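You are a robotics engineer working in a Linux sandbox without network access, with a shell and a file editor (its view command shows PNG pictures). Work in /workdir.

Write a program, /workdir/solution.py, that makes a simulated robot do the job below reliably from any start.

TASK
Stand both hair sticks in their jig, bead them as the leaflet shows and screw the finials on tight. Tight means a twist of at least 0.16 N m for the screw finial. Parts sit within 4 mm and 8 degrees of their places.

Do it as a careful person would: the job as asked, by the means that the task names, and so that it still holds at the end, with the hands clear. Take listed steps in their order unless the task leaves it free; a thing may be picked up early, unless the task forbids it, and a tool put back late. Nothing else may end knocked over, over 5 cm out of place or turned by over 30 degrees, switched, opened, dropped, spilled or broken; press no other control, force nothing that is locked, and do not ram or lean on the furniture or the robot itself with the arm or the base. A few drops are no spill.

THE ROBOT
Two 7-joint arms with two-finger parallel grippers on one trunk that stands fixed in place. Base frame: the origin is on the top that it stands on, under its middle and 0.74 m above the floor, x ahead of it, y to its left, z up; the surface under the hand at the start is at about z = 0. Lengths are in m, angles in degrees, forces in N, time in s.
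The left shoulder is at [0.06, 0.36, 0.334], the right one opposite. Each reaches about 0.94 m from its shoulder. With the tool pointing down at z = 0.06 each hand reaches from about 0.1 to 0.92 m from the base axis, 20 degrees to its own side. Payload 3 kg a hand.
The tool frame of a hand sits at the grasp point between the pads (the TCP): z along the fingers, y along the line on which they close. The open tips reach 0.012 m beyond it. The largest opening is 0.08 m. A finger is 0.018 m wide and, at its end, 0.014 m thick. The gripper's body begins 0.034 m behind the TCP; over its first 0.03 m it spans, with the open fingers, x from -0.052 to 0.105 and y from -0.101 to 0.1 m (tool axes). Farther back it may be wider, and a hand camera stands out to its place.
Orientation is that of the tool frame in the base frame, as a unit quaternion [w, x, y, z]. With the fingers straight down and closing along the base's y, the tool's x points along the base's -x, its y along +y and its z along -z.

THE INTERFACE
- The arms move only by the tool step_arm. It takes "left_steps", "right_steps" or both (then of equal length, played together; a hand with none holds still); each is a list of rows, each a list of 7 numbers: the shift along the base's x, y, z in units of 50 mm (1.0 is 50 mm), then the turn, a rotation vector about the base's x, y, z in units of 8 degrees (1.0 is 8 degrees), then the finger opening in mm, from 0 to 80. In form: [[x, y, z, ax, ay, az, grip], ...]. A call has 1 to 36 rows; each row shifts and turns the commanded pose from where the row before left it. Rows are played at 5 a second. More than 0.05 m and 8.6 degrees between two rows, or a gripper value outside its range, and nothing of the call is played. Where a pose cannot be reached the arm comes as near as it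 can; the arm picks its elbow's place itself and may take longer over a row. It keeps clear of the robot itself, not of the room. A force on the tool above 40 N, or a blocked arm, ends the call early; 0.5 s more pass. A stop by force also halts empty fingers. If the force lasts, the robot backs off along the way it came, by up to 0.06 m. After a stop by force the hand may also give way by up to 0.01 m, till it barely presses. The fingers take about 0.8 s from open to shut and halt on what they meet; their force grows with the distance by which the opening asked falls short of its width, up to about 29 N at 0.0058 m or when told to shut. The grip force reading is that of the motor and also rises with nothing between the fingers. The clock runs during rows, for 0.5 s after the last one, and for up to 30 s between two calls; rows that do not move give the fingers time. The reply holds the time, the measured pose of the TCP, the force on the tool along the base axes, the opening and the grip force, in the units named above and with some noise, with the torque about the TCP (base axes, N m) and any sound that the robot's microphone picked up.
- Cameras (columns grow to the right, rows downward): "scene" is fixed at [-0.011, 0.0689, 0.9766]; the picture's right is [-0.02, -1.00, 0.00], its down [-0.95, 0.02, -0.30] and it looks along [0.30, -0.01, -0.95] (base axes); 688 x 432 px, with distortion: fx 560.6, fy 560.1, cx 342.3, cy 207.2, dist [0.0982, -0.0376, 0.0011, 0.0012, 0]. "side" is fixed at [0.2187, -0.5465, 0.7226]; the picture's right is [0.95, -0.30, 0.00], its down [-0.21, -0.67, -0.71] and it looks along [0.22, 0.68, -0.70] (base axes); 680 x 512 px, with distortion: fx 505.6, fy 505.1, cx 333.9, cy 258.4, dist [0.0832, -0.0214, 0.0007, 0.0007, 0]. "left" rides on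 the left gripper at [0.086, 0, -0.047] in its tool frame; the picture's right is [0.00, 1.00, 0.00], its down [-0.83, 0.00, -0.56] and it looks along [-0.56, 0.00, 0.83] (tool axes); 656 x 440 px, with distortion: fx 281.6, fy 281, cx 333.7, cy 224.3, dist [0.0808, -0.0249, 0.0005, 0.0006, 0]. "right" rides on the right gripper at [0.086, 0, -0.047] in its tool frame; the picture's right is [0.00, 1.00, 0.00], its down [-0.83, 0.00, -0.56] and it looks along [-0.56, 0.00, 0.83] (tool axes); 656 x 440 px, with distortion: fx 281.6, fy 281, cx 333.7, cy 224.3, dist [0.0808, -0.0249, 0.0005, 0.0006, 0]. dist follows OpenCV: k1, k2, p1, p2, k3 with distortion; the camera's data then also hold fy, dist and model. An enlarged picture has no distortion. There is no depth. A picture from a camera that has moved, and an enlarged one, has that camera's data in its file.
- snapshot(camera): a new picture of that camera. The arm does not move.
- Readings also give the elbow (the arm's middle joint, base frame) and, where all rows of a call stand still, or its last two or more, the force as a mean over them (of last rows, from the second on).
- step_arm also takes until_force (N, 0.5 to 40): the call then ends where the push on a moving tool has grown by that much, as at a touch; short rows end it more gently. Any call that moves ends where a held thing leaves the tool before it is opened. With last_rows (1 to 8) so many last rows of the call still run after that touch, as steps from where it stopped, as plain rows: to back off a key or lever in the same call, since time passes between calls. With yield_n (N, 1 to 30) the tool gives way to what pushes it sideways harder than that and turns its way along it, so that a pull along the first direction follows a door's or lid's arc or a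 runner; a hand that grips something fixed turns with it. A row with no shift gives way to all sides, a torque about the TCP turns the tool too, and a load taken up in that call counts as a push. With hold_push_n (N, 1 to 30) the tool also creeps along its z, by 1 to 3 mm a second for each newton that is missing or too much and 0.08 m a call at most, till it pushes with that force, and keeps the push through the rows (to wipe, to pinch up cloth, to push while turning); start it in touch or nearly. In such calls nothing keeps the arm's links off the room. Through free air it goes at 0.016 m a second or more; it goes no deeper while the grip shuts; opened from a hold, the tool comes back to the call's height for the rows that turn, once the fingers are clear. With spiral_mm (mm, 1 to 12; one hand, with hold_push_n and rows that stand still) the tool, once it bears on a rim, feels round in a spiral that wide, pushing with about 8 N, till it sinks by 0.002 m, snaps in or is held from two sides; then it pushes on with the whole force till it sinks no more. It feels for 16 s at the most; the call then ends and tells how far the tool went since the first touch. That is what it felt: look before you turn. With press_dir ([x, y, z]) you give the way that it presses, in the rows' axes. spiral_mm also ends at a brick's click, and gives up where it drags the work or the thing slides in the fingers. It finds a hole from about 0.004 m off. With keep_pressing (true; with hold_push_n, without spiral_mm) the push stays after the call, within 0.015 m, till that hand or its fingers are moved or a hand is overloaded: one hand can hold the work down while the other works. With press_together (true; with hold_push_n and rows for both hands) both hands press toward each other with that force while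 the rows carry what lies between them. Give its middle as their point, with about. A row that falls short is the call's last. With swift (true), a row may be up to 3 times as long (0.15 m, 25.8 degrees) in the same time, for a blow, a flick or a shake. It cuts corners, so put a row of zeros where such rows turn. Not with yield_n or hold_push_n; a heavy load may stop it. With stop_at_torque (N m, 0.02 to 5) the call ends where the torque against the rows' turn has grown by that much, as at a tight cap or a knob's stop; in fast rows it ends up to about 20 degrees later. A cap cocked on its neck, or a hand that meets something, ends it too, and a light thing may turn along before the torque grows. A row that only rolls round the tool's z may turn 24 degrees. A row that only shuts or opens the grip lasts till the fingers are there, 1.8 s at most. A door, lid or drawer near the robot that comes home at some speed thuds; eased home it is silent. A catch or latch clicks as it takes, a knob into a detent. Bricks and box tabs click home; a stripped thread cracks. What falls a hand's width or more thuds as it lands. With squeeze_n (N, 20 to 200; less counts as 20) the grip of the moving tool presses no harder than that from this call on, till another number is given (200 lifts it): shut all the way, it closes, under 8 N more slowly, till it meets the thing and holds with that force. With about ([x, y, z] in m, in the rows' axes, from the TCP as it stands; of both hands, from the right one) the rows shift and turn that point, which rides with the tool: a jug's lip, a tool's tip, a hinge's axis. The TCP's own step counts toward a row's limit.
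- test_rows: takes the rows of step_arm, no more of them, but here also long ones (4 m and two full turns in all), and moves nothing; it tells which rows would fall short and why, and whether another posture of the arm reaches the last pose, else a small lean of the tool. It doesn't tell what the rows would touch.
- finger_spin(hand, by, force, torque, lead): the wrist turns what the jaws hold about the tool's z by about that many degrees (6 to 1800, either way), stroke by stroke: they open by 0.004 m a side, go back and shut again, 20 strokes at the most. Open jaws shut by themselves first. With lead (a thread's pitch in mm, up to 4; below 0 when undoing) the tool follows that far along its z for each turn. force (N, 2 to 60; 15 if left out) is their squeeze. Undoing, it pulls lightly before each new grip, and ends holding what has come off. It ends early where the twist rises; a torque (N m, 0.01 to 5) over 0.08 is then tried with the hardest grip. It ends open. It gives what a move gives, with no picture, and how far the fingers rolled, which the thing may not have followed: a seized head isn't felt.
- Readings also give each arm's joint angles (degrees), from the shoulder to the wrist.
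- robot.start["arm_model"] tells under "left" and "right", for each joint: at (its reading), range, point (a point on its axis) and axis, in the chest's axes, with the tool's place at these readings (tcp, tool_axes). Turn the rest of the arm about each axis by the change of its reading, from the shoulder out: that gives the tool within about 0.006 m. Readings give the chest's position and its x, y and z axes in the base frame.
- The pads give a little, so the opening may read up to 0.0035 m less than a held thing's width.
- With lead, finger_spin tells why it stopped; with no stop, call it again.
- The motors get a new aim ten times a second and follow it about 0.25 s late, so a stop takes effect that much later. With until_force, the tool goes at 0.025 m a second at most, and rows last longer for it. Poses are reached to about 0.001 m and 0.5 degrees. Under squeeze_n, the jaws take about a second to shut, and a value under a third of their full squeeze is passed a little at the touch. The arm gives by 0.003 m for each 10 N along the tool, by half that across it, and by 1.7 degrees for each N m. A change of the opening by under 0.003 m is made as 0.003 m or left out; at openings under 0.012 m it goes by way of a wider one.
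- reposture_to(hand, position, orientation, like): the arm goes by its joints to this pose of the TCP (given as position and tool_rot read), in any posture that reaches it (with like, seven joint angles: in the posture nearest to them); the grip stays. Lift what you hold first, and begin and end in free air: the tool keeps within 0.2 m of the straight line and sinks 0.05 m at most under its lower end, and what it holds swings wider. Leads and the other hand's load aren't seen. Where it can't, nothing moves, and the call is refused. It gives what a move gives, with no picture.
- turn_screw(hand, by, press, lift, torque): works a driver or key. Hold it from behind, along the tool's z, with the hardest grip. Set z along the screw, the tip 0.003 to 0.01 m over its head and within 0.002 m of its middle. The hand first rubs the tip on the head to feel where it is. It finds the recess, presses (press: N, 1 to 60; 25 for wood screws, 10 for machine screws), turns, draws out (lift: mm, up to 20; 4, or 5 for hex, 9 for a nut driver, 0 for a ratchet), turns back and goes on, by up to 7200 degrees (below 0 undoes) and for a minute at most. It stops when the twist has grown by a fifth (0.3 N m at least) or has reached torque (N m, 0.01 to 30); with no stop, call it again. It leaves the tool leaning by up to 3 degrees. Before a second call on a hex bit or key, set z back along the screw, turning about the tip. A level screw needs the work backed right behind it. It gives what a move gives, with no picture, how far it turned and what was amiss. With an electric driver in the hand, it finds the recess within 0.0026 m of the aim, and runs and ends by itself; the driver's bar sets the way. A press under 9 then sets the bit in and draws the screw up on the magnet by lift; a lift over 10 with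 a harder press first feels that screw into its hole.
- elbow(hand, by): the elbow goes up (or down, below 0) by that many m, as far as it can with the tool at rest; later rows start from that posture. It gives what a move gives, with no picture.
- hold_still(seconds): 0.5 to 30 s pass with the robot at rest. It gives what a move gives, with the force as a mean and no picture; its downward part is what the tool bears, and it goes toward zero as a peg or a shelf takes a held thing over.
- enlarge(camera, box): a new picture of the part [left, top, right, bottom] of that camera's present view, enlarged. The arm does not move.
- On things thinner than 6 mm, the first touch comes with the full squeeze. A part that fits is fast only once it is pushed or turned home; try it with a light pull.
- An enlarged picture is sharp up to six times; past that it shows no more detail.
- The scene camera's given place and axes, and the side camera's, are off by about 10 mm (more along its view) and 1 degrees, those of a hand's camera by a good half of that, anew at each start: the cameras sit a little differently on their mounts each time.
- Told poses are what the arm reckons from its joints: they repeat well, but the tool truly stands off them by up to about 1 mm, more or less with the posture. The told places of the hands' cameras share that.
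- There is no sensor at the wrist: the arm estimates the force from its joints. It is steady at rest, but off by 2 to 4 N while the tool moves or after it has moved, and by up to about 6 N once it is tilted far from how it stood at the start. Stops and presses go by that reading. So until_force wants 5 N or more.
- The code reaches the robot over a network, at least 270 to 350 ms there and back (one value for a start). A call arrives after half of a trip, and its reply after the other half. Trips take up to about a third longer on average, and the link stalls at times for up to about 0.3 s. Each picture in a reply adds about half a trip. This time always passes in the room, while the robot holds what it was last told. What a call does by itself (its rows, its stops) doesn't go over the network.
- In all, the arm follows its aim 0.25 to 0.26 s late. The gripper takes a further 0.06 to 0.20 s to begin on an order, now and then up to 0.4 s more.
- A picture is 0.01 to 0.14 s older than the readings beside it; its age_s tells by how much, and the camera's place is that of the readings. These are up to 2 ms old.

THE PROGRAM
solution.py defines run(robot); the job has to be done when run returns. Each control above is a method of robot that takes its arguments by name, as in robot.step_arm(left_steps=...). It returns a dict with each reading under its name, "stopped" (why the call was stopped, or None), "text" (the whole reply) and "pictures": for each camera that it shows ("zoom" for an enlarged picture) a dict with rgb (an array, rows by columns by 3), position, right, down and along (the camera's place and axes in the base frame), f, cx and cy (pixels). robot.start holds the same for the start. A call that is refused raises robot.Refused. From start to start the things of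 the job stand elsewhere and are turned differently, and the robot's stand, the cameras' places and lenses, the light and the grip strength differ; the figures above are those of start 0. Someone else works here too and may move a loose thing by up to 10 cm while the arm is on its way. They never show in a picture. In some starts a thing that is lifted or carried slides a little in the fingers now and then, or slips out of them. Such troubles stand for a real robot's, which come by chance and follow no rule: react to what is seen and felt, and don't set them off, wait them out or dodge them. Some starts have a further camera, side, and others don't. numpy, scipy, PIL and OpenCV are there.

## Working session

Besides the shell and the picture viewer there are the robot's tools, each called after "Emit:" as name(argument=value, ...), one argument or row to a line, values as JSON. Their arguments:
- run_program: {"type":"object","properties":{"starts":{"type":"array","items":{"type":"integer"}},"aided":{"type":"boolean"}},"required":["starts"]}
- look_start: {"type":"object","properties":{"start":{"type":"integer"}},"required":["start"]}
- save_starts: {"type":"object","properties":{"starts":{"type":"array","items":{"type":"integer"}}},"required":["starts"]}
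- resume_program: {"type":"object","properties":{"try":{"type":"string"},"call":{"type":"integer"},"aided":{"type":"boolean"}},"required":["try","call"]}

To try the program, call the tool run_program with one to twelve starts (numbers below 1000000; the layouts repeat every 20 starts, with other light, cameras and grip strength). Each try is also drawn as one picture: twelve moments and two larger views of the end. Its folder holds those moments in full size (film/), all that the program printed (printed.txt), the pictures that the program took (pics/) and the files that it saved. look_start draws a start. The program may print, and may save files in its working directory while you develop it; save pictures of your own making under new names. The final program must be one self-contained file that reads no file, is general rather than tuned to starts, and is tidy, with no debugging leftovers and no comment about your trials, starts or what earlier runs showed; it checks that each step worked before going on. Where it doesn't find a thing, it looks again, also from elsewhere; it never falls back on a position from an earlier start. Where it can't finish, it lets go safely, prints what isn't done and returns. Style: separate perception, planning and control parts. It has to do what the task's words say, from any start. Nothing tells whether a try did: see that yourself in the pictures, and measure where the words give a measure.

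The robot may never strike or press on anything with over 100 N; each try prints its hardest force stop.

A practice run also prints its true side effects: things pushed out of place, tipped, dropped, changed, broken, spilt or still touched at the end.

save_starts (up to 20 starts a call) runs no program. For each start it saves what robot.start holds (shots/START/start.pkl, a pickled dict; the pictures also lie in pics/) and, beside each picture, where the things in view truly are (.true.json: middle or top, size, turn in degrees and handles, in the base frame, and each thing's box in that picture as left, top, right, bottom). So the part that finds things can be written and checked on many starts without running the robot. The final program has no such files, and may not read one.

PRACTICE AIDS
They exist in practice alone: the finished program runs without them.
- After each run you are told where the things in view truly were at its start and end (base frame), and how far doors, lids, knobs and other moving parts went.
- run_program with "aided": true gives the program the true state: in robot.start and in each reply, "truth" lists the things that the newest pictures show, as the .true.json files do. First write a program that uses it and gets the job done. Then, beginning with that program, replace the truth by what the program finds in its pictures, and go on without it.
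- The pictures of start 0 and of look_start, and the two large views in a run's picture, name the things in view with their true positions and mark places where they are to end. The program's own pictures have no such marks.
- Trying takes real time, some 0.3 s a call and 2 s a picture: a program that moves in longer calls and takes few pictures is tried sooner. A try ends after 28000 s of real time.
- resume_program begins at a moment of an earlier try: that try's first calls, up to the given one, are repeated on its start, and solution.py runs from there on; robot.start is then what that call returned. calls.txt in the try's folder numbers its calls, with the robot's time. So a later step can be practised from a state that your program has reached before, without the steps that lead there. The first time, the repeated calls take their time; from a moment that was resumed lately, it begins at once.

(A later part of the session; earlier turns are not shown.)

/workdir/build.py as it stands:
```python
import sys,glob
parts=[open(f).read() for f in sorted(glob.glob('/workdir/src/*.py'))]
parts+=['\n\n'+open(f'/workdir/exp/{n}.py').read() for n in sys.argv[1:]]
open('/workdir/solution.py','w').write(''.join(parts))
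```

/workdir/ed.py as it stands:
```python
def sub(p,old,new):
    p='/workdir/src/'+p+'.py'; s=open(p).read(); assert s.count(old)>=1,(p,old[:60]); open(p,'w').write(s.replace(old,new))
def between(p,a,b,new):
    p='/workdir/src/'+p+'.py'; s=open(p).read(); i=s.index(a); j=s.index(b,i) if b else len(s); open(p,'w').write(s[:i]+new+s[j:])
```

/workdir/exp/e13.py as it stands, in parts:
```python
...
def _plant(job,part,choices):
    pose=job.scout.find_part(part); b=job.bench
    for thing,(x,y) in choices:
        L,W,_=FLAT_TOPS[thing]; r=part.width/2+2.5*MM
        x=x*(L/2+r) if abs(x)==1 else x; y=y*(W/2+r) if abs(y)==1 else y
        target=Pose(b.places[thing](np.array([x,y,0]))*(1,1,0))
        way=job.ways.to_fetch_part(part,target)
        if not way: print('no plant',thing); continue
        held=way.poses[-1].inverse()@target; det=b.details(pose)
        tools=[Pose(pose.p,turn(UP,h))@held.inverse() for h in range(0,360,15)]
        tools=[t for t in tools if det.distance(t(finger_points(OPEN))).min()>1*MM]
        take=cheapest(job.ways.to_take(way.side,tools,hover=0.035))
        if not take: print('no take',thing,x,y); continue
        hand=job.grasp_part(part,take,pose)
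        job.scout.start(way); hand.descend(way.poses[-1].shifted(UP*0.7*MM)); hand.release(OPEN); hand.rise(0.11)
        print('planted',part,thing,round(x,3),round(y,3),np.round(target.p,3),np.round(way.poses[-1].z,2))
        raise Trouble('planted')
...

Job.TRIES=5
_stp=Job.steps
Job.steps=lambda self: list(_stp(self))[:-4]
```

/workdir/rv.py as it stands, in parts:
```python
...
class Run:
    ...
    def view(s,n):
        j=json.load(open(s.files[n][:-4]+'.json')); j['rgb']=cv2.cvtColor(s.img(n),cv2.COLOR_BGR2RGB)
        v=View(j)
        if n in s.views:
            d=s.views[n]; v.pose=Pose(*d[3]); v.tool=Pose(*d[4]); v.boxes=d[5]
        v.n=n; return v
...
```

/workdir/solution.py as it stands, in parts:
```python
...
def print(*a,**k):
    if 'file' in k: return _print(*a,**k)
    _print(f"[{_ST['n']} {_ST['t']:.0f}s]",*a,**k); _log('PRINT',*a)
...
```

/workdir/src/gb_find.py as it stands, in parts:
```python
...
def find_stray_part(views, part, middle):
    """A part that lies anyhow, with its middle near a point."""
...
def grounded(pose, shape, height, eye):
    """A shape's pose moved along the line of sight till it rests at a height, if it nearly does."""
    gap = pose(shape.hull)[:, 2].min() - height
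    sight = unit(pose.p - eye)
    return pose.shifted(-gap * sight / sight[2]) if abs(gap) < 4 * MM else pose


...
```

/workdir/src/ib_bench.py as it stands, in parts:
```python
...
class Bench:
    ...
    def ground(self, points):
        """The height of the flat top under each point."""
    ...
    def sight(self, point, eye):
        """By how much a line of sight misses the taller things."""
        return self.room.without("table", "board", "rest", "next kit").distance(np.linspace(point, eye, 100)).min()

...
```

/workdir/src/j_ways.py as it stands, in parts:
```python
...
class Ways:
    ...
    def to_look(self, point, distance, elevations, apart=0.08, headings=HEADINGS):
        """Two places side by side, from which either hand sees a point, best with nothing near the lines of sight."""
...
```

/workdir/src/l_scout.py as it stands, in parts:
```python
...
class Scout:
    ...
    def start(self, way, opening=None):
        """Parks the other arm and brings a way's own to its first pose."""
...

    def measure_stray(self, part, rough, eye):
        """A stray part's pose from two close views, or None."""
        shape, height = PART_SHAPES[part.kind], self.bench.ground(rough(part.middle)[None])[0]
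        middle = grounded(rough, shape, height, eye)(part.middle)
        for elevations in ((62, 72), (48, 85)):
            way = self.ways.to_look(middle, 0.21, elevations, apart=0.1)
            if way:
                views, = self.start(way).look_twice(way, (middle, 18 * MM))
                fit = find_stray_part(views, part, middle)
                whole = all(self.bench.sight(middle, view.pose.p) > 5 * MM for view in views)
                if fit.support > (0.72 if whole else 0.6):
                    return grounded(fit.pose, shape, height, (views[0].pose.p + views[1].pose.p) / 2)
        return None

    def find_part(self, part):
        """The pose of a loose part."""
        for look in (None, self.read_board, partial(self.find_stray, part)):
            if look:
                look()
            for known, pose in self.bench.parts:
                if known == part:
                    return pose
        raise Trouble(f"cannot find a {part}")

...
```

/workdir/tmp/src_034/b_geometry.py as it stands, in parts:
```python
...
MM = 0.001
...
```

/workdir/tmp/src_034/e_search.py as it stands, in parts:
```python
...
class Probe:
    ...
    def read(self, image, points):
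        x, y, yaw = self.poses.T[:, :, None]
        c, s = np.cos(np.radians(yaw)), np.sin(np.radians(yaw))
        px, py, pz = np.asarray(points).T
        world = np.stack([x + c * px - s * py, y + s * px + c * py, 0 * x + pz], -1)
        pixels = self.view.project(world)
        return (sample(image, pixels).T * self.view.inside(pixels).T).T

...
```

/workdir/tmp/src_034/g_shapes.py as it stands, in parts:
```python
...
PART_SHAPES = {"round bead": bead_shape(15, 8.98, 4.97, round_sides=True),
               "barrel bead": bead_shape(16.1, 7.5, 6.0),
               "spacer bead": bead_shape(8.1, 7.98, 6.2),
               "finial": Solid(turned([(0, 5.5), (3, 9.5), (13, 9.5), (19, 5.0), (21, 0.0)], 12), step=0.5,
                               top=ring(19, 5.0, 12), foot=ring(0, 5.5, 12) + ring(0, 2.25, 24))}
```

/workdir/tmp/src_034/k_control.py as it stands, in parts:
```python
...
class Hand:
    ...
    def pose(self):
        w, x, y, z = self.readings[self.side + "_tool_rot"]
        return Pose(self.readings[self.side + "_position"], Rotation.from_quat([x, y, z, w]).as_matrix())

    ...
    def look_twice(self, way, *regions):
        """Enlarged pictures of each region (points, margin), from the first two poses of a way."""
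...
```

```bash
cd /workdir && python3 - <<'E'
exec(open('ed.py').read())
between('l_scout','    def measure_stray','    def find_part','''    def measure_stray(self, part, rough, eye):
        """A stray part's pose from two close views, or from the one in which nothing hides it, or None."""
        shape, height = PART_SHAPES[part.kind], self.bench.ground(rough(part.middle)[None])[0]
        middle = grounded(rough, shape, height, eye)(part.middle)
        for elevations in ((62, 72), (48, 85), (95, 110)):
            way = self.ways.to_look(middle, 0.21, elevations, apart=0.1)
            if way:
                views, = self.start(way).look_twice(way, (middle, 18 * MM))
                clear = [view for view in views if self.bench.sight(middle, view.pose.p) > 5 * MM]
                fit = find_stray_part(clear or views, part, middle)
                if fit.support > (0.72 if clear else 0.6):
                    return grounded(fit.pose, shape, height, np.mean([view.pose.p for view in clear or views], 0))
        return None

''')
s=open('exp/e13.py').read()
a=s.index('_SPOTS='); b=s.index('\n',a)
s=s[:a]+"_SPOTS={2:[('jig',(-0.06,1))],6:[('jig',(0.062,1)),('jig',(0.0,1))]}"+s[b:]
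s=s.replace("list(_stp(self))[:-4]","list(_stp(self))[:-6]").replace("Job.TRIES=5","Job.TRIES=4").replace("part.width/2+2.5*MM","part.width/2+3.5*MM")
open('exp/e13.py','w').write(s)
E
python3 build.py trace e13
```

```text
(no output)
```

Emit:
run_program(
  starts=[33,3,28,21],
)

```text
start 33: the program ran to its end; ended at 890 s after 470 calls; force stops 0; side effects: none; picture: runs/038_start33/film.png
truly, at the start (base frame, m): hair stick middle [0.22, 0.291, 0.025], turned -2.0 degrees; spacer bead middle [0.215, -0.116, 0.024], turned -69.0 degrees; round bead middle [0.143, -0.196, 0.028], turned -69.0 degrees; barrel bead middle [0.152, -0.086, 0.028], turned -69.0 degrees; round bead middle [0.259, -0.099, 0.028], turned -69.0 degrees; spacer bead middle [0.187, -0.179, 0.024], turned -69.0 degrees; hair stick middle [0.27, 0.289, 0.025], turned -2.0 degrees; round bead middle [0.107, -0.103, 0.028], turned -69.0 degrees; barrel bead middle [0.232, -0.162, 0.028], turned -69.0 degrees; barrel bead middle [0.17, -0.133, 0.028], turned -69.0 degrees; round bead middle [0.242, -0.052, 0.028], turned -69.0 degrees; screw finial middle [0.125, -0.15, 0.03], turned 111.0 degrees; screw finial middle [0.277, -0.145, 0.03], turned 111.0 degrees; leaflet middle [0.563, 0.18, 0.133], turned -81.0 degrees; stick rest middle [0.246, 0.307, 0.011], turned -92.0 degrees; snap pearl middle [0.397, -0.4, 0.027], turned 90.0 degrees
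truly, at the end (base frame, m): hair stick middle [0.285, 0.04, 0.102], turned -90.0 degrees; spacer bead middle [0.285, 0.12, 0.129], turned -70.0 degrees; round bead middle [0.285, 0.12, 0.14], turned -129.0 degrees; barrel bead middle [0.285, 0.12, 0.156], turned 22.0 degrees; round bead middle [0.259, -0.099, 0.028], turned -69.0 degrees; spacer bead middle [0.187, -0.179, 0.024], turned -69.0 degrees; hair stick middle [0.285, 0.12, 0.102], turned -90.0 degrees; round bead middle [0.284, 0.04, 0.133], turned -7.0 degrees; barrel bead middle [0.284, 0.04, 0.148], turned 29.0 degrees; barrel bead middle [0.284, 0.04, 0.164], turned -7.0 degrees; round bead middle [0.285, 0.04, 0.18], turned -21.0 degrees; screw finial middle [0.125, -0.15, 0.03], turned 111.0 degrees; screw finial middle [0.277, -0.145, 0.03], turned 111.0 degrees
[186 350s] planted yellow barrel bead jig -0.06 0.039 [0.246 0.02  0.   ] [ 0.21  0.   -0.98]
[186 350s] Trouble at 'thread a yellow barrel bead on the right stick': planted
[246 465s] Trouble at 'thread a yellow barrel bead on the right stick': the yellow barrel bead is no longer where it was
[371 698s] planted purple round bead jig 0.062 0.041 [0.244 0.142 0.   ] [ 0.21 -0.   -0.98]
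[371 698s] Trouble at 'thread a purple round bead on the right stick': planted
[462 890s] Both hair sticks are done.
real 1733s cpu 154s

start 3: the program ran to its end; ended at 649 s after 340 calls; force stops 1, the hardest at 40 N; side effects: none; picture: runs/038_start3/film.png
truly, at the start (base frame, m): hair stick middle [0.326, 0.241, 0.025], turned 2.0 degrees; spacer bead middle [0.296, -0.175, 0.024], turned -104.0 degrees; round bead middle [0.191, -0.201, 0.028], turned -104.0 degrees; barrel bead middle [0.261, -0.115, 0.028], turned -104.0 degrees; round bead middle [0.343, -0.186, 0.028], turned -104.0 degrees; spacer bead middle [0.238, -0.212, 0.024], turned -104.0 degrees; hair stick middle [0.376, 0.243, 0.025], turned 2.0 degrees; round bead middle [0.215, -0.104, 0.028], turned -104.0 degrees; barrel bead middle [0.284, -0.224, 0.028], turned -104.0 degrees; barrel bead middle [0.249, -0.164, 0.028], turned -104.0 degrees; round bead middle [0.355, -0.138, 0.028], turned -104.0 degrees; screw finial middle [0.203, -0.152, 0.03], turned 76.0 degrees; screw finial middle [0.331, -0.235, 0.03], turned 76.0 degrees; leaflet middle [0.55, 0.121, 0.133], turned -85.0 degrees; stick rest middle [0.351, 0.259, 0.011], turned -88.0 degrees; snap pearl middle [0.347, -0.45, 0.027], turned 90.0 degrees
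truly, at the end (base frame, m): hair stick middle [0.235, -0.01, 0.102], turned -82.0 degrees; spacer bead middle [0.296, -0.175, 0.024], turned -104.0 degrees; round bead middle [0.235, 0.07, 0.14], turned -75.0 degrees; barrel bead middle [0.235, 0.07, 0.156], turned -104.0 degrees; round bead middle [0.235, -0.01, 0.133], turned -75.0 degrees; spacer bead middle [0.235, 0.07, 0.129], turned -106.0 degrees; hair stick middle [0.235, 0.07, 0.102], turned -90.0 degrees; round bead middle [0.215, -0.104, 0.028], turned -104.0 degrees; barrel bead middle [0.235, -0.01, 0.148], turned 61.0 degrees; barrel bead middle [0.235, -0.01, 0.164], turned -103.0 degrees; round bead middle [0.235, -0.01, 0.18], turned -101.0 degrees; screw finial middle [0.203, -0.152, 0.03], turned 76.0 degrees; screw finial middle [0.331, -0.235, 0.03], turned 76.0 degrees
[175 318s] planted yellow barrel bead jig -0.06 0.039 [ 0.195 -0.031  0.   ] [ 0.21 -0.   -0.98]
[175 318s] Trouble at 'thread a yellow barrel bead on the right stick': planted
[316 584s] no plant jig
[316 584s] no plant jig
[338 649s] Both hair sticks are done.
real 1356s cpu 201s

start 28: the program ran to its end; ended at 787 s after 442 calls; force stops 0; side effects: none; picture: runs/038_start28/film.png
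truly, at the start (base frame, m): hair stick middle [0.202, 0.141, 0.025], turned 21.0 degrees; spacer bead middle [0.341, -0.282, 0.024], turned -108.0 degrees; round bead middle [0.234, -0.299, 0.028], turned -108.0 degrees; barrel bead middle [0.311, -0.219, 0.028], turned -108.0 degrees; round bead middle [0.386, -0.297, 0.028], turned -108.0 degrees; spacer bead middle [0.279, -0.314, 0.024], turned -108.0 degrees; hair stick middle [0.248, 0.159, 0.025], turned 21.0 degrees; round bead middle [0.266, -0.204, 0.028], turned -108.0 degrees; barrel bead middle [0.325, -0.329, 0.028], turned -108.0 degrees; barrel bead middle [0.295, -0.266, 0.028], turned -108.0 degrees; round bead middle [0.402, -0.249, 0.028], turned -108.0 degrees; screw finial middle [0.25, -0.251, 0.03], turned 72.0 degrees; screw finial middle [0.37, -0.344, 0.03], turned 72.0 degrees; leaflet middle [0.56, 0.078, 0.133], turned -84.0 degrees; snap pearl middle [0.397, -0.5, 0.027], turned 90.0 degrees; bead board middle [0.318, -0.274, 0.013], turned -108.0 degrees
truly, at the end (base frame, m): hair stick middle [0.285, 0.02, 0.102], turned -90.0 degrees; spacer bead middle [0.38, -0.273, 0.016], turned 20.0 degrees; round bead middle [0.285, 0.02, 0.14], turned -74.0 degrees; barrel bead middle [0.285, -0.06, 0.164], turned -77.0 degrees; round bead middle [0.386, -0.297, 0.028], turned -108.0 degrees; spacer bead middle [0.285, 0.019, 0.129], turned -56.0 degrees; hair stick middle [0.285, -0.06, 0.102], turned -90.0 degrees; round bead middle [0.285, -0.06, 0.133], turned -115.0 degrees; barrel bead middle [0.285, -0.06, 0.148], turned 97.0 degrees; barrel bead middle [0.285, 0.02, 0.156], turned -113.0 degrees; round bead middle [0.285, -0.06, 0.18], turned -98.0 degrees; screw finial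 middle [0.25, -0.251, 0.03], turned 72.0 degrees; screw finial middle [0.37, -0.344, 0.03], turned 72.0 degrees
[150 243s] Trouble at 'thread a gold spacer bead on the left stick': cannot make out the gold spacer bead and the rod's tip
[152 249s] Trouble at clearing the hands: the left hand is empty
[202 344s] planted yellow barrel bead jig -0.06 0.039 [ 0.246 -0.081  0.   ] [ 0.21  0.   -0.98]
[202 344s] Trouble at 'thread a yellow barrel bead on the right stick': planted
[361 636s] planted purple round bead jig 0.062 0.041 [0.244 0.041 0.   ] [ 0.21  0.   -0.98]
[361 636s] Trouble at 'thread a purple round bead on the right stick': planted
[442 787s] Both hair sticks are done.
real 1616s cpu 112s

start 21: the program ran to its end; ended at 493 s after 263 calls; force stops 0; side effects: none; picture: runs/038_start21/film.png
truly, at the start (base frame, m): hair stick middle [0.244, 0.275, 0.025], turned 1.0 degrees; spacer bead middle [0.164, -0.193, 0.024], turned -113.0 degrees; round bead middle [0.056, -0.201, 0.028], turned -113.0 degrees; barrel bead middle [0.14, -0.128, 0.028], turned -113.0 degrees; round bead middle [0.208, -0.212, 0.028], turned -113.0 degrees; spacer bead middle [0.1, -0.22, 0.024], turned -113.0 degrees; hair stick middle [0.294, 0.276, 0.025], turned 1.0 degrees; round bead middle [0.096, -0.109, 0.028], turned -113.0 degrees; barrel bead middle [0.145, -0.239, 0.028], turned -113.0 degrees; barrel bead middle [0.12, -0.174, 0.028], turned -113.0 degrees; round bead middle [0.228, -0.166, 0.028], turned -113.0 degrees; screw finial middle [0.076, -0.155, 0.03], turned 67.0 degrees; screw finial middle [0.189, -0.258, 0.03], turned 67.0 degrees; leaflet middle [0.537, 0.141, 0.133], turned -85.0 degrees; stick rest middle [0.268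, 0.293, 0.011], turned -89.0 degrees
truly, at the end (base frame, m): hair stick middle [0.235, -0.01, 0.102], turned -82.0 degrees; spacer bead middle [0.164, -0.193, 0.024], turned -113.0 degrees; round bead middle [0.235, 0.07, 0.14], turned 97.0 degrees; barrel bead middle [0.235, 0.07, 0.156], turned -81.0 degrees; round bead middle [0.234, -0.01, 0.133], turned -84.0 degrees; spacer bead middle [0.235, 0.069, 0.129], turned 154.0 degrees; hair stick middle [0.236, 0.07, 0.102], turned -90.0 degrees; round bead middle [0.096, -0.109, 0.028], turned -113.0 degrees; barrel bead middle [0.235, -0.01, 0.148], turned -173.0 degrees; barrel bead middle [0.235, -0.01, 0.164], turned -84.0 degrees; round bead middle [0.235, -0.01, 0.18], turned -114.0 degrees; screw finial middle [0.076, -0.155, 0.03], turned 67.0 degrees; screw finial middle [0.189, -0.258, 0.03], turned 67.0 degrees
[158 272s] no take jig -0.06 0.039
[241 429s] no plant jig
[241 429s] no plant jig
[263 493s] Both hair sticks are done.
real 1081s cpu 175s
```

```bash
cd /workdir && python3 build.py && wc -l solution.py && awk 'length > 120 {print FILENAME": "FNR": "length}' solution.py; python3 - <<'E'
import ast,re
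src=open('solution.py').read()
t=ast.parse(src)
names={}
for n in ast.walk(t):
    if isinstance(n,(ast.FunctionDef,ast.ClassDef)):
        names.setdefault(n.name,0)
for n in t.body:
    if isinstance(n,ast.Assign):
        for tg in n.targets:
            for m in ast.walk(tg):
                if isinstance(m,ast.Name): names.setdefault(m.id,0)
    if isinstance(n,(ast.Import,ast.ImportFrom)):
        for a in n.names: names.setdefault((a.asname or a.name).split('.')[0],0)
for k in names:
    c=len(re.findall(r'\b'+re.escape(k)+r'\b',src))
    if c<2: print('unused',k)
# unused locals
for f in ast.walk(t):
    if isinstance(f,ast.FunctionDef):
        st={};ld=set()
        for m in ast.walk(f):
            if isinstance(m,ast.Name):
                if isinstance(m.ctx,ast.Store): st[m.id]=m.lineno
                else: ld.add(m.id)
        for k,l in st.items():
            if k not in ld and k!='_': print('unused local',f.name,k,l)
        for a in f.args.args:
            if a.arg not in ld and a.arg not in('self','cls','_'): print('unused arg',f.name,a.arg)
E
grep -n -i -E "open\(|pickle|truth|debug|trial|start [0-9]|TODO|XXX|imwrite|np\.save|np\.load" solution.py
```

```text
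2603 solution.py
unused run
unused __matmul__
unused __call__
unused __str__
unused arg outline eye
```

```bash
cd /workdir && wc -l src/*.py && cat src/m_job.py
```

```text
    14 src/a_head.py
    99 src/b_geometry.py
    78 src/c_kit.py
   115 src/d_view.py
   147 src/e_search.py
   113 src/f_fit.py
   130 src/g_shapes.py
    64 src/ga_eye.py
   224 src/gb_find.py
   145 src/h_arm.py
   162 src/i_planner.py
   123 src/ib_bench.py
   326 src/j_ways.py
   233 src/k_control.py
   210 src/l_scout.py
   420 src/m_job.py
  2603 total


# ======================================================================================
# Control: the steps of the job
# ======================================================================================

@dataclass
class Step:
    """A step of the job: how to do it, and how to see whether it is done after all."""
    title: str
    do: object
    done: object = None


class Job:
    """Does the steps, each with its own check, and tries again after a trouble."""

    TRIES = 7

    def __init__(self, robot):
        readings = dict(robot.start)
        planner = Planner(robot.start)
        self.hands = {side: Hand(robot, side, readings, planner) for side in SIDES}
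        self.bench = Bench(planner.room)
        self.ways = Ways(planner, self.bench, readings)
        self.scout = Scout(robot, self.hands, self.ways)

    def steps(self):
        yield Step("look at the bench", self.prepare)
        for name in SLOTS:
            yield Step(f"stand the {name} stick", partial(self.stand_stick, name), partial(self.scout.stands, name))
        for name, part in BEADING:
            yield Step(f"thread a {part} on the {name} stick",
                       partial(self.thread_bead, name, part), partial(self.scout.bears, name, part))
        for name in SLOTS:
            yield Step(f"start a finial on the {name} stick",
                       partial(self.start_finial, name), partial(self.scout.bears, name, FINIAL))
            yield Step(f"screw the {name} finial tight", partial(self.tighten_finial, name))

    def attempt(self, step):
        """Whether a step was done in the end."""
        for hand in self.hands.values():
            hand.forget()
        for troubles in range(self.TRIES):
            try:
                if not (troubles and step.done and step.done()):
                    step.do()
                return True
            except Trouble as trouble:
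                print(f"Trouble at '{step.title}': {trouble}")
                for hand in self.hands.values():
                    hand.shun_way()
                self.clear_hands()
        return False

    def clear_hands(self):
        """Frees the hands from the work, puts down what they hold and parks them."""
        for act in (self.back_off, *(self.put_away, lambda hand: self.scout.park(hand.side)) * 2):
            for hand in sorted(self.hands.values(), key=lambda hand: hand.cargo is not None):
                try:
                    act(hand)
                except Trouble as trouble:
                    print(f"Trouble at clearing the hands: {trouble}")
        for hand in self.hands.values():
            if hand.carried_to is not None:
                self.bench.drops.insert(0, hand.carried_to)
                hand.carried_to = None
        self.bench.sticks, self.bench.parts = [], []

    def back_off(self, hand):
        """Raises a hand that is at the work; an empty one lets go first."""
        hand.aim = hand.pose
        if hand.cargo:
            hand.rise(np.clip(0.27 - hand.pose.p[2], 0, 0.08), stride=0.01)
        elif self.bench.room.distance(hand.pose.p) < 0.03:
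            hand.open_to(max(hand.opening, OPEN))
            hand.withdraw()

    def put_away(self, hand):
        if hand.cargo:
            hand.check_cargo()
            self.lay_down(self.ways.to_lay(hand.side, hand.cargo))

    def lay_down(self, way):
        """Lowers the cargo till it or the fingers all but touch the table, and lets go."""
        hand = self.scout.start(way)
        points = np.r_[finger_points(hand.opening + 12), hand.cargo.held(hand.cargo.hull)]
        tool = way.poses[-1].shifted(UP * (1.5 * MM - way.poses[-1](points)[:, 2].min()))
        hand.reach(tool.shifted(UP * 0.015))
        hand.glide(tool, stride=0.002, until_force=6)
        hand.release(hand.opening + 12)
        hand.rise(0.08)

    def prepare(self):
        for hand in self.hands.values():
            hand.rise(max(0.42 - hand.pose.p[2], 0))
        for hand in self.hands.values():
            hand.park()
            for lean in (0, 25, -25):
                if not hand.eye.calibrated:
                    hand.travel(Planner.RESTING + (0, 0, 0, 0, 0, lean, 0))
                    hand.calibrate()
        self.scout.survey(["leaflet", "jig", "board", "rest"])
        self.scout.measure_jig()

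    # ---------------------------------------------------------------- sticks

    def stand_stick(self, name):
        slot = self.bench.slot(name)
        if not self.bench.sticks:
            self.scout.find_sticks(self.bench.places.get("rest", slot).p, *self.bench.drops[:2])
        take = self.ways.to_take_for_standing(self.bench.sticks, slot)
        if take is None:
            self.move_stick(slot)
            take = self.ways.to_take_for_standing(self.bench.sticks, slot)
        if take is None:
            raise Trouble("no hand can stand a stick from where it lies")
        self.insert_stick(self.take_stick(*take), name)

    def move_stick(self, slot):
        """Lays a stick where there is room to take it the right way."""
        takes = self.ways.stick_takes(self.bench.sticks, FETCHING_GRASPS)
        if not takes:
            raise Trouble("no hand can take a stick from where it lies")
        hand = self.take_stick(*takes[0])
        way = self.ways.to_lay_for_standing(hand.side, hand.cargo.held, slot)
        if way is None:
            raise Trouble("there is no room to lay the stick down")
        middle = (way.poses[-1] @ hand.cargo.held)(STICK_MIDDLE)
        self.lay_down(way)
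        self.scout.find_sticks(middle)

    def take_stick(self, way, stick, grasp):
        hand = self.scout.start(way, STICK_OPEN)
        fit = find_stick_again(hand.eye.zoom(stick_ends(stick), 10 * MM), stick)
        if fit.support < 0.45:
            raise Trouble("the stick is no longer where it lay")
        shift = (fit.pose(STICK_MIDDLE) - stick(STICK_MIDDLE)) * (1, 1, 0)
        tool = way.poses[-1].shifted(shift)
        hand.reach(tool.shifted(UP * 0.03))
        hand.descend(tool)
        self.bench.sticks.remove(stick)
        width = 4 * MM if grasp.on_rod else (8 if abs(stick.x[2]) < 0.7 else 5) * MM
        hand.take(stick.shifted(shift), STICK_SHAPE, width, width)
        hand.load = np.array([(*hand.cargo.held(UP * z), 0.008) for z in np.linspace(0, STICK_LENGTH, 13)])
        hand.reach(hand.aim.shifted(UP * 0.015), stride=0.005)
        hand.rise(0.1)
        hand.check_cargo()
        return hand

    def insert_stick(self, hand, name):
        """Lowers a stick into its slot while the other hand's camera watches the tip."""
        slot, watcher = self.bench.slot(name), self.hands[OTHER[hand.side]]
        for _ in range(3):
            way = first_cheap((self.ways.to_stand(hand.side, hand.cargo.held, slot) for _ in range(4)), BARRED)
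            self.scout.start(way)
            watch = self.ways.to_watch(slot, replace(way, joints=hand.joints))
            if watch:
                break
            hand.shun_way()
        self.bench.reserve(name, 0.08)
        try:
            watcher.open_to(80)
            watcher.go(watch)
            for miss in (0, 0, 0, 0.8, -0.8, 1.6, -1.6, 0):
                mouth = self.aim_stick(hand, watcher, watch, name)
                if mouth and self.lower_stick(hand, mouth.shifted(miss * MM * slot.y)):
                    break
            else:
                raise Trouble("the stick does not go into its slot")
        except Trouble:
            if hand.cargo:
                self.bench.vacate(name)
            raise
        self.bench.reserve(name)
        hand.release(OPEN)
        hand.withdraw()
        if not self.scout.stands(name, lambda points: watcher.look_twice(watch, (points, 12 * MM))[0]):
            self.bench.reserve(name)
            raise Trouble("the stick does not stand in its slot")

    def aim_stick(self, hand, watcher, watch, name):
        """Measures the held stick and its slot. Returns the slot, or None while the stick must be righted."""
        hand.check_cargo()
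        slot, jig, stick = self.bench.slot(name), self.bench.places["jig"], hand.pose @ hand.cargo.held
        wide, close = watcher.look_twice(watch, (np.r_[stick(np.outer((0, COLLAR_TOP), UP)), [slot.p]], 30 * MM),
                                         (np.array([stick.p, slot.p]), 12 * MM))
        pivot = UP * (stick.inverse()(hand.pose.p))[2]
        seen, mouth = find_hanging_stick(wide, close, stick, pivot), find_slot(wide, close, jig, SLOTS[name])
        if seen.support < 0.45 or mouth.support < 0.5:
            raise Trouble("cannot make out the stick over its slot")
        hand.cargo.held = hand.pose.inverse() @ seen.pose
        upright = Pose(mouth.pose.p, turn_onto(seen.pose.z, UP) @ seen.pose.rot)
        roll = wrap(slot.yaw - upright.yaw, 180)
        if abs(roll) > 35:
            raise Trouble("the stick has turned in the fingers")
        upright = upright.turned(turn(UP, roll))
        hand.reach(upright.shifted(UP * 0.02) @ hand.cargo.held.inverse(), stride=0.012)
        return upright if angle_between(seen.pose.z, UP) < 3 else None

    def lower_stick(self, hand, mouth):
        """Whether the stick went down to the bottom of its slot; if not, it is raised again."""
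        tool = mouth @ hand.cargo.held.inverse()
        hand.reach(tool.shifted(UP * 5 * MM), rest=2)
        hand.glide(tool.shifted(-UP * 8 * MM), stride=0.002, until_force=6)
        for force in (8, 14):
            hand.check_cargo()
            if 5 * MM < tool.p[2] - hand.pose.p[2] < SLOT_DEPTH - 3 * MM:
                hand.glide(tool.shifted(-UP * (SLOT_DEPTH + 6 * MM)), stride=0.004, until_force=force)
        if tool.p[2] - hand.pose.p[2] > SLOT_DEPTH - 3 * MM:
            return True
        hand.reach(tool.shifted(UP * 0.02), stride=0.008, rest=2)
        return False

    # ---------------------------------------------------------------- beads

    def take_part(self, part, name):
        """Takes a part such that it can be brought onto a rod; where it lies badly, moves it first."""
        for moved in range(3):
            pose = self.scout.find_part(part)
            take = self.ways.to_take_part(part, pose, self.bench.tips[name])
            fetch = None if take and (moved or take[0].cost < 8) else self.ways.to_fetch_part(part, pose)
            if take and not (fetch and fetch.cost + 5 < take[0].cost):
                return self.grasp_part(part, *take)
            hand = self.grasp_part(part, fetch, pose)
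            self.lay_down(self.ways.to_lay_for_threading(hand.side, hand.cargo, part, self.bench.tips[name]))
            self.bench.drops.insert(0, hand.carried_to)
            self.scout.find_stray(part)
        raise Trouble(f"no hand can bring the {part} to the rod")

    def grasp_part(self, part, way, pose):
        hand = self.scout.start(way, OPEN)
        view = hand.eye.zoom(pose(part.middle), 13 * MM)
        fit = find_part_again(view, part, pose)
        if fit.support < 0.55 and self.bench.sight(pose(part.middle), view.pose.p) > 5 * MM:
            raise Trouble(f"the {part} is no longer where it was")
        seen, shape = fit.pose if fit.support >= 0.55 else pose, PART_SHAPES[part.kind]
        hand.descend(way.poses[-1].shifted(seen.p - pose.p))
        self.bench.forget_part(pose(part.middle))
        hand.take(seen, shape, part.width, max(part.width, np.ptp(seen(shape.hull) @ hand.pose.y)))
        hover = max(way.poses[0].p[2] - hand.aim.p[2], 0.072)
        hand.glide(*(hand.aim.shifted(UP * lift) for lift in (4 * MM, 8 * MM, 12 * MM, hover)))
        hand.check_cargo()
        if hand.pose.p[2] < hand.cargo.grasp.p[2] + 0.025:
            raise Trouble(f"the {part} does not come up")
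        return hand

    def set_on_rod(self, hand, part, name, way, depth):
        """Brings a held part onto a rod's tip and at least so far down. Returns the tool's pose on the tip."""
        self.scout.start(way)
        for miss in (ORIGIN, ORIGIN, EX, -EX, EY, -EY):
            tool = self.aim_part(hand, part, name, way).shifted(1.2 * MM * miss)
            hand.reach(tool.shifted(UP * 0.012), tool.shifted(UP * 3 * MM), stride=0.02, rest=2)
            hand.glide(tool.shifted(-UP * 7 * MM), stride=0.002, until_force=5)
            hand.check_cargo()
            if tool.p[2] - hand.pose.p[2] > depth:
                return tool
            pushed = hand.aim
            hand.rise(0.025, rest=2)
            if part is FINIAL and self.scout.lifted(hand, name, 0.025):
                hand.glide(pushed.shifted(UP * 4 * MM), pushed.shifted(-UP * 3 * MM), stride=0.003, until_force=5)
                return tool
        raise Trouble(f"the {part} does not go onto the rod")

    def aim_part(self, hand, part, name, way):
        """Measures a held part and a rod's tip. Returns the tool's pose that puts the part's foot on the tip."""
        views, = hand.look_twice(way, (self.bench.tips[name].p - 4 * MM * UP, 8 * MM))
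        tip = find_rod_tip(views, self.bench.tips[name], self.bench.bare(name), *self.bench.beads[name][-1:])
        hand.check_cargo()
        view = hand.eye.zoom((hand.pose @ hand.cargo.held)(part.middle), 15 * MM)
        held = find_held_part(view, part, hand.cargo.held)
        if tip.support < 0.4 or held.support < 0.45:
            raise Trouble(f"cannot make out the {part} and the rod's tip")
        self.bench.set_tip(name, tip.pose.p)
        hand.cargo.held = held.pose
        tool = way.poses[2].turned(turn_onto((way.poses[2] @ held.pose).z, UP))
        return tool.shifted(tip.pose.p - tool(held.pose.p))

    def thread_bead(self, name, part):
        hand = self.take_part(part, name)
        way = self.ways.to_thread(hand.side, hand.cargo.held, self.bench.tips[name])
        tool = self.set_on_rod(hand, part, name, way, 5 * MM)
        lowest = max(way.poses[-1].p[2], tool.p[2] - self.bench.bare(name) + 2 * MM)
        hand.glide(tool.shifted(UP * (lowest - tool.p[2])), stride=0.005, until_force=7)
        self.leave_on_rod(hand, name, part, tool)

    def leave_on_rod(self, hand, name, part, tool):
        """Lets go of a part, goes up past the tool's pose on the rod's tip, and sees that the part sits."""
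        hand.release(OPEN)
        hand.rise(tool.p[2] + 0.03 - hand.aim.p[2], rest=2)
        if not self.scout.bears(name, part, lambda points: [hand.eye.zoom(points, 15 * MM)]):
            raise Trouble(f"the {part} does not sit on the stick")

    # ---------------------------------------------------------------- finials

    def start_finial(self, name):
        hand, axis = self.take_part(FINIAL, name), self.bench.slot(name).p
        way = self.ways.to_screw(hand.side, hand.cargo.held, self.bench.tips[name])
        tool = self.set_on_rod(hand, FINIAL, name, way, 2 * MM)
        screwing = Screwing(hand, way, hand.aim.shifted((axis - hand.pose(hand.cargo.held.p)) * (1, 1, 0)), axis)
        self.bench.reserve(name, 0.018)
        hand.cargo = None
        screwing.start_thread()
        self.leave_on_rod(hand, name, FINIAL, tool)

    def tighten_finial(self, name):
        tip, seat, axis = self.bench.tips[name], self.bench.seat(name), self.bench.slot(name).p
        way = self.ways.to_tighten(tip)
        hand = self.scout.start(way, OPEN)
        start = way.poses[2].shifted(np.r_[axis[:2], seat.p[2] + STARTED + 1 * MM] - tip.p)
        screwing = Screwing(hand, way, start, axis)

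        def foot():
            fit = find_seated_part(hand.look_twice(way, (seat(FINIAL.middle), 16 * MM))[0], FINIAL, seat)
            if fit.support < 0.45:
                raise Trouble("cannot make out the finial on its stick")
            return fit.pose.p

        screwing.surround(foot())
        twist = screwing.tighten()
        screwing.square_stick()
        for tries_left in range(5, -1, -1):
            hand.rise(0.03)
            seen = foot()
            if seen[2] > seat.p[2] + 2.2 * MM:
                raise Trouble("the finial is not down on the beads")
            if np.linalg.norm((seen - axis)[:2]) < 2 * MM or not tries_left:
                break
            screwing.surround(seen)
        print(f"The {name} finial took a twist of {twist:.2f} N m.")


class Screwing:
    """Turns a finial down its rod, stroke by stroke, about the vertical through a slot.

    Once it is tight the fingers slip from facet to facet, and the twist rises and falls with each.
    The strokes therefore end at differing angles.
    """

    FACET, PLAY = 45.0, 18.0  # degrees
    SQUEEZE, FIRM, LOOSE = 34, 0.075, 20.5  # N of grip, N m of twist, mm of opening

    def __init__(self, hand, way, start, centre):
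        self.hand, self.start, self.centre = hand, start, centre
        self.span = ORBIT_STEP * (len(way.poses) - 3)
        self.angle, self.overshoot = 0.0, ORIGIN

    def surround(self, foot):
        """Brings the open fingers down round the finial, and stands its stick upright if it leans."""
        lean = (foot - self.centre) * (1, 1, 0)
        self.hand.descend(self.start.shifted(lean))
        self.angle = 0.0
        if np.linalg.norm(lean) > 1.5 * MM:
            self.right_stick(lean)

    def right_stick(self, lean):
        """Nudges the stick against its lean from two sides, further each time. A grip would flick it over."""
        self.overshoot = self.overshoot - 0.3 * lean
        for angle in (0, min(self.span, 90)):
            self.move(angle, aside=self.overshoot)
            self.hand.set_grip(self.LOOSE)
            self.hand.set_grip(OPEN)

    def move(self, angle, swing=15, aside=ORIGIN):
        """Turns the hand to an angle of its span."""
        poses = orbit(self.start.turned(turn(UP, -self.angle), self.centre), self.centre, angle - self.angle)
        self.hand.reach(*(pose.shifted(aside) for pose in poses), swing=swing, swift=swing > 8, rest=2)
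        self.angle = angle

    def drive(self, first, last, swing=15):
        """Grips the finial at one angle and turns it to another."""
        self.move(first)
        self.hand.set_grip(0, squeeze=self.SQUEEZE)
        if not 15 < self.hand.opening < 21:
            raise Trouble("the finial is not between the fingers")
        self.move(last, swing)

    def let_go(self):
        """Opens the fingers. Returns the twist that they bore: at rest, the reading's own error stays as it is."""
        twist = self.hand.twist
        self.hand.set_grip(OPEN)
        return twist - self.hand.twist

    def start_thread(self):
        """Gives a held finial its first turn."""
        self.move(self.span)
        for _ in range(int(np.ceil(240 / self.span)) - 1):
            self.let_go()
            self.drive(0, self.span)

    def tighten(self):
        """Turns till two strokes of one firm stretch have ended with more twist than is asked. Returns the lesser."""
        twists, firm = [0.0, 0.0], 0
        for count in range(int(9 * 360 / (self.span - self.FACET / 4)) + 35):
            if max(twists[-2:]) < self.FIRM:
                twists = twists[-2:]
                self.drive(0, self.span - count % 3 * self.FACET / 3)
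            else:
                last = self.span - 17 * count % min(self.FACET, self.span - 25)
                self.drive(max(last - 60, 0), last, swing=5)
            twists.append(self.let_go())
            firm += twists[-1] > self.FIRM
            if sorted(twists)[-2] > TIGHT + (0.025 if firm < 14 else 0.005):
                return sorted(twists)[-2]
        raise Trouble("the finial does not come tight")

    def square_stick(self):
        """Turns the stick against one end of its play in the slot, and back to the middle."""
        self.drive(0, 50, swing=5)
        self.move(50 - self.PLAY, swing=3)
        self.let_go()


def run(robot):
    job = Job(robot)
    steps = list(job.steps())
    while steps and job.attempt(steps[0]):
        steps.pop(0)
    job.clear_hands()
    print("Not done: " + "; ".join(step.title for step in steps) if steps else "Both hair sticks are done.")
```

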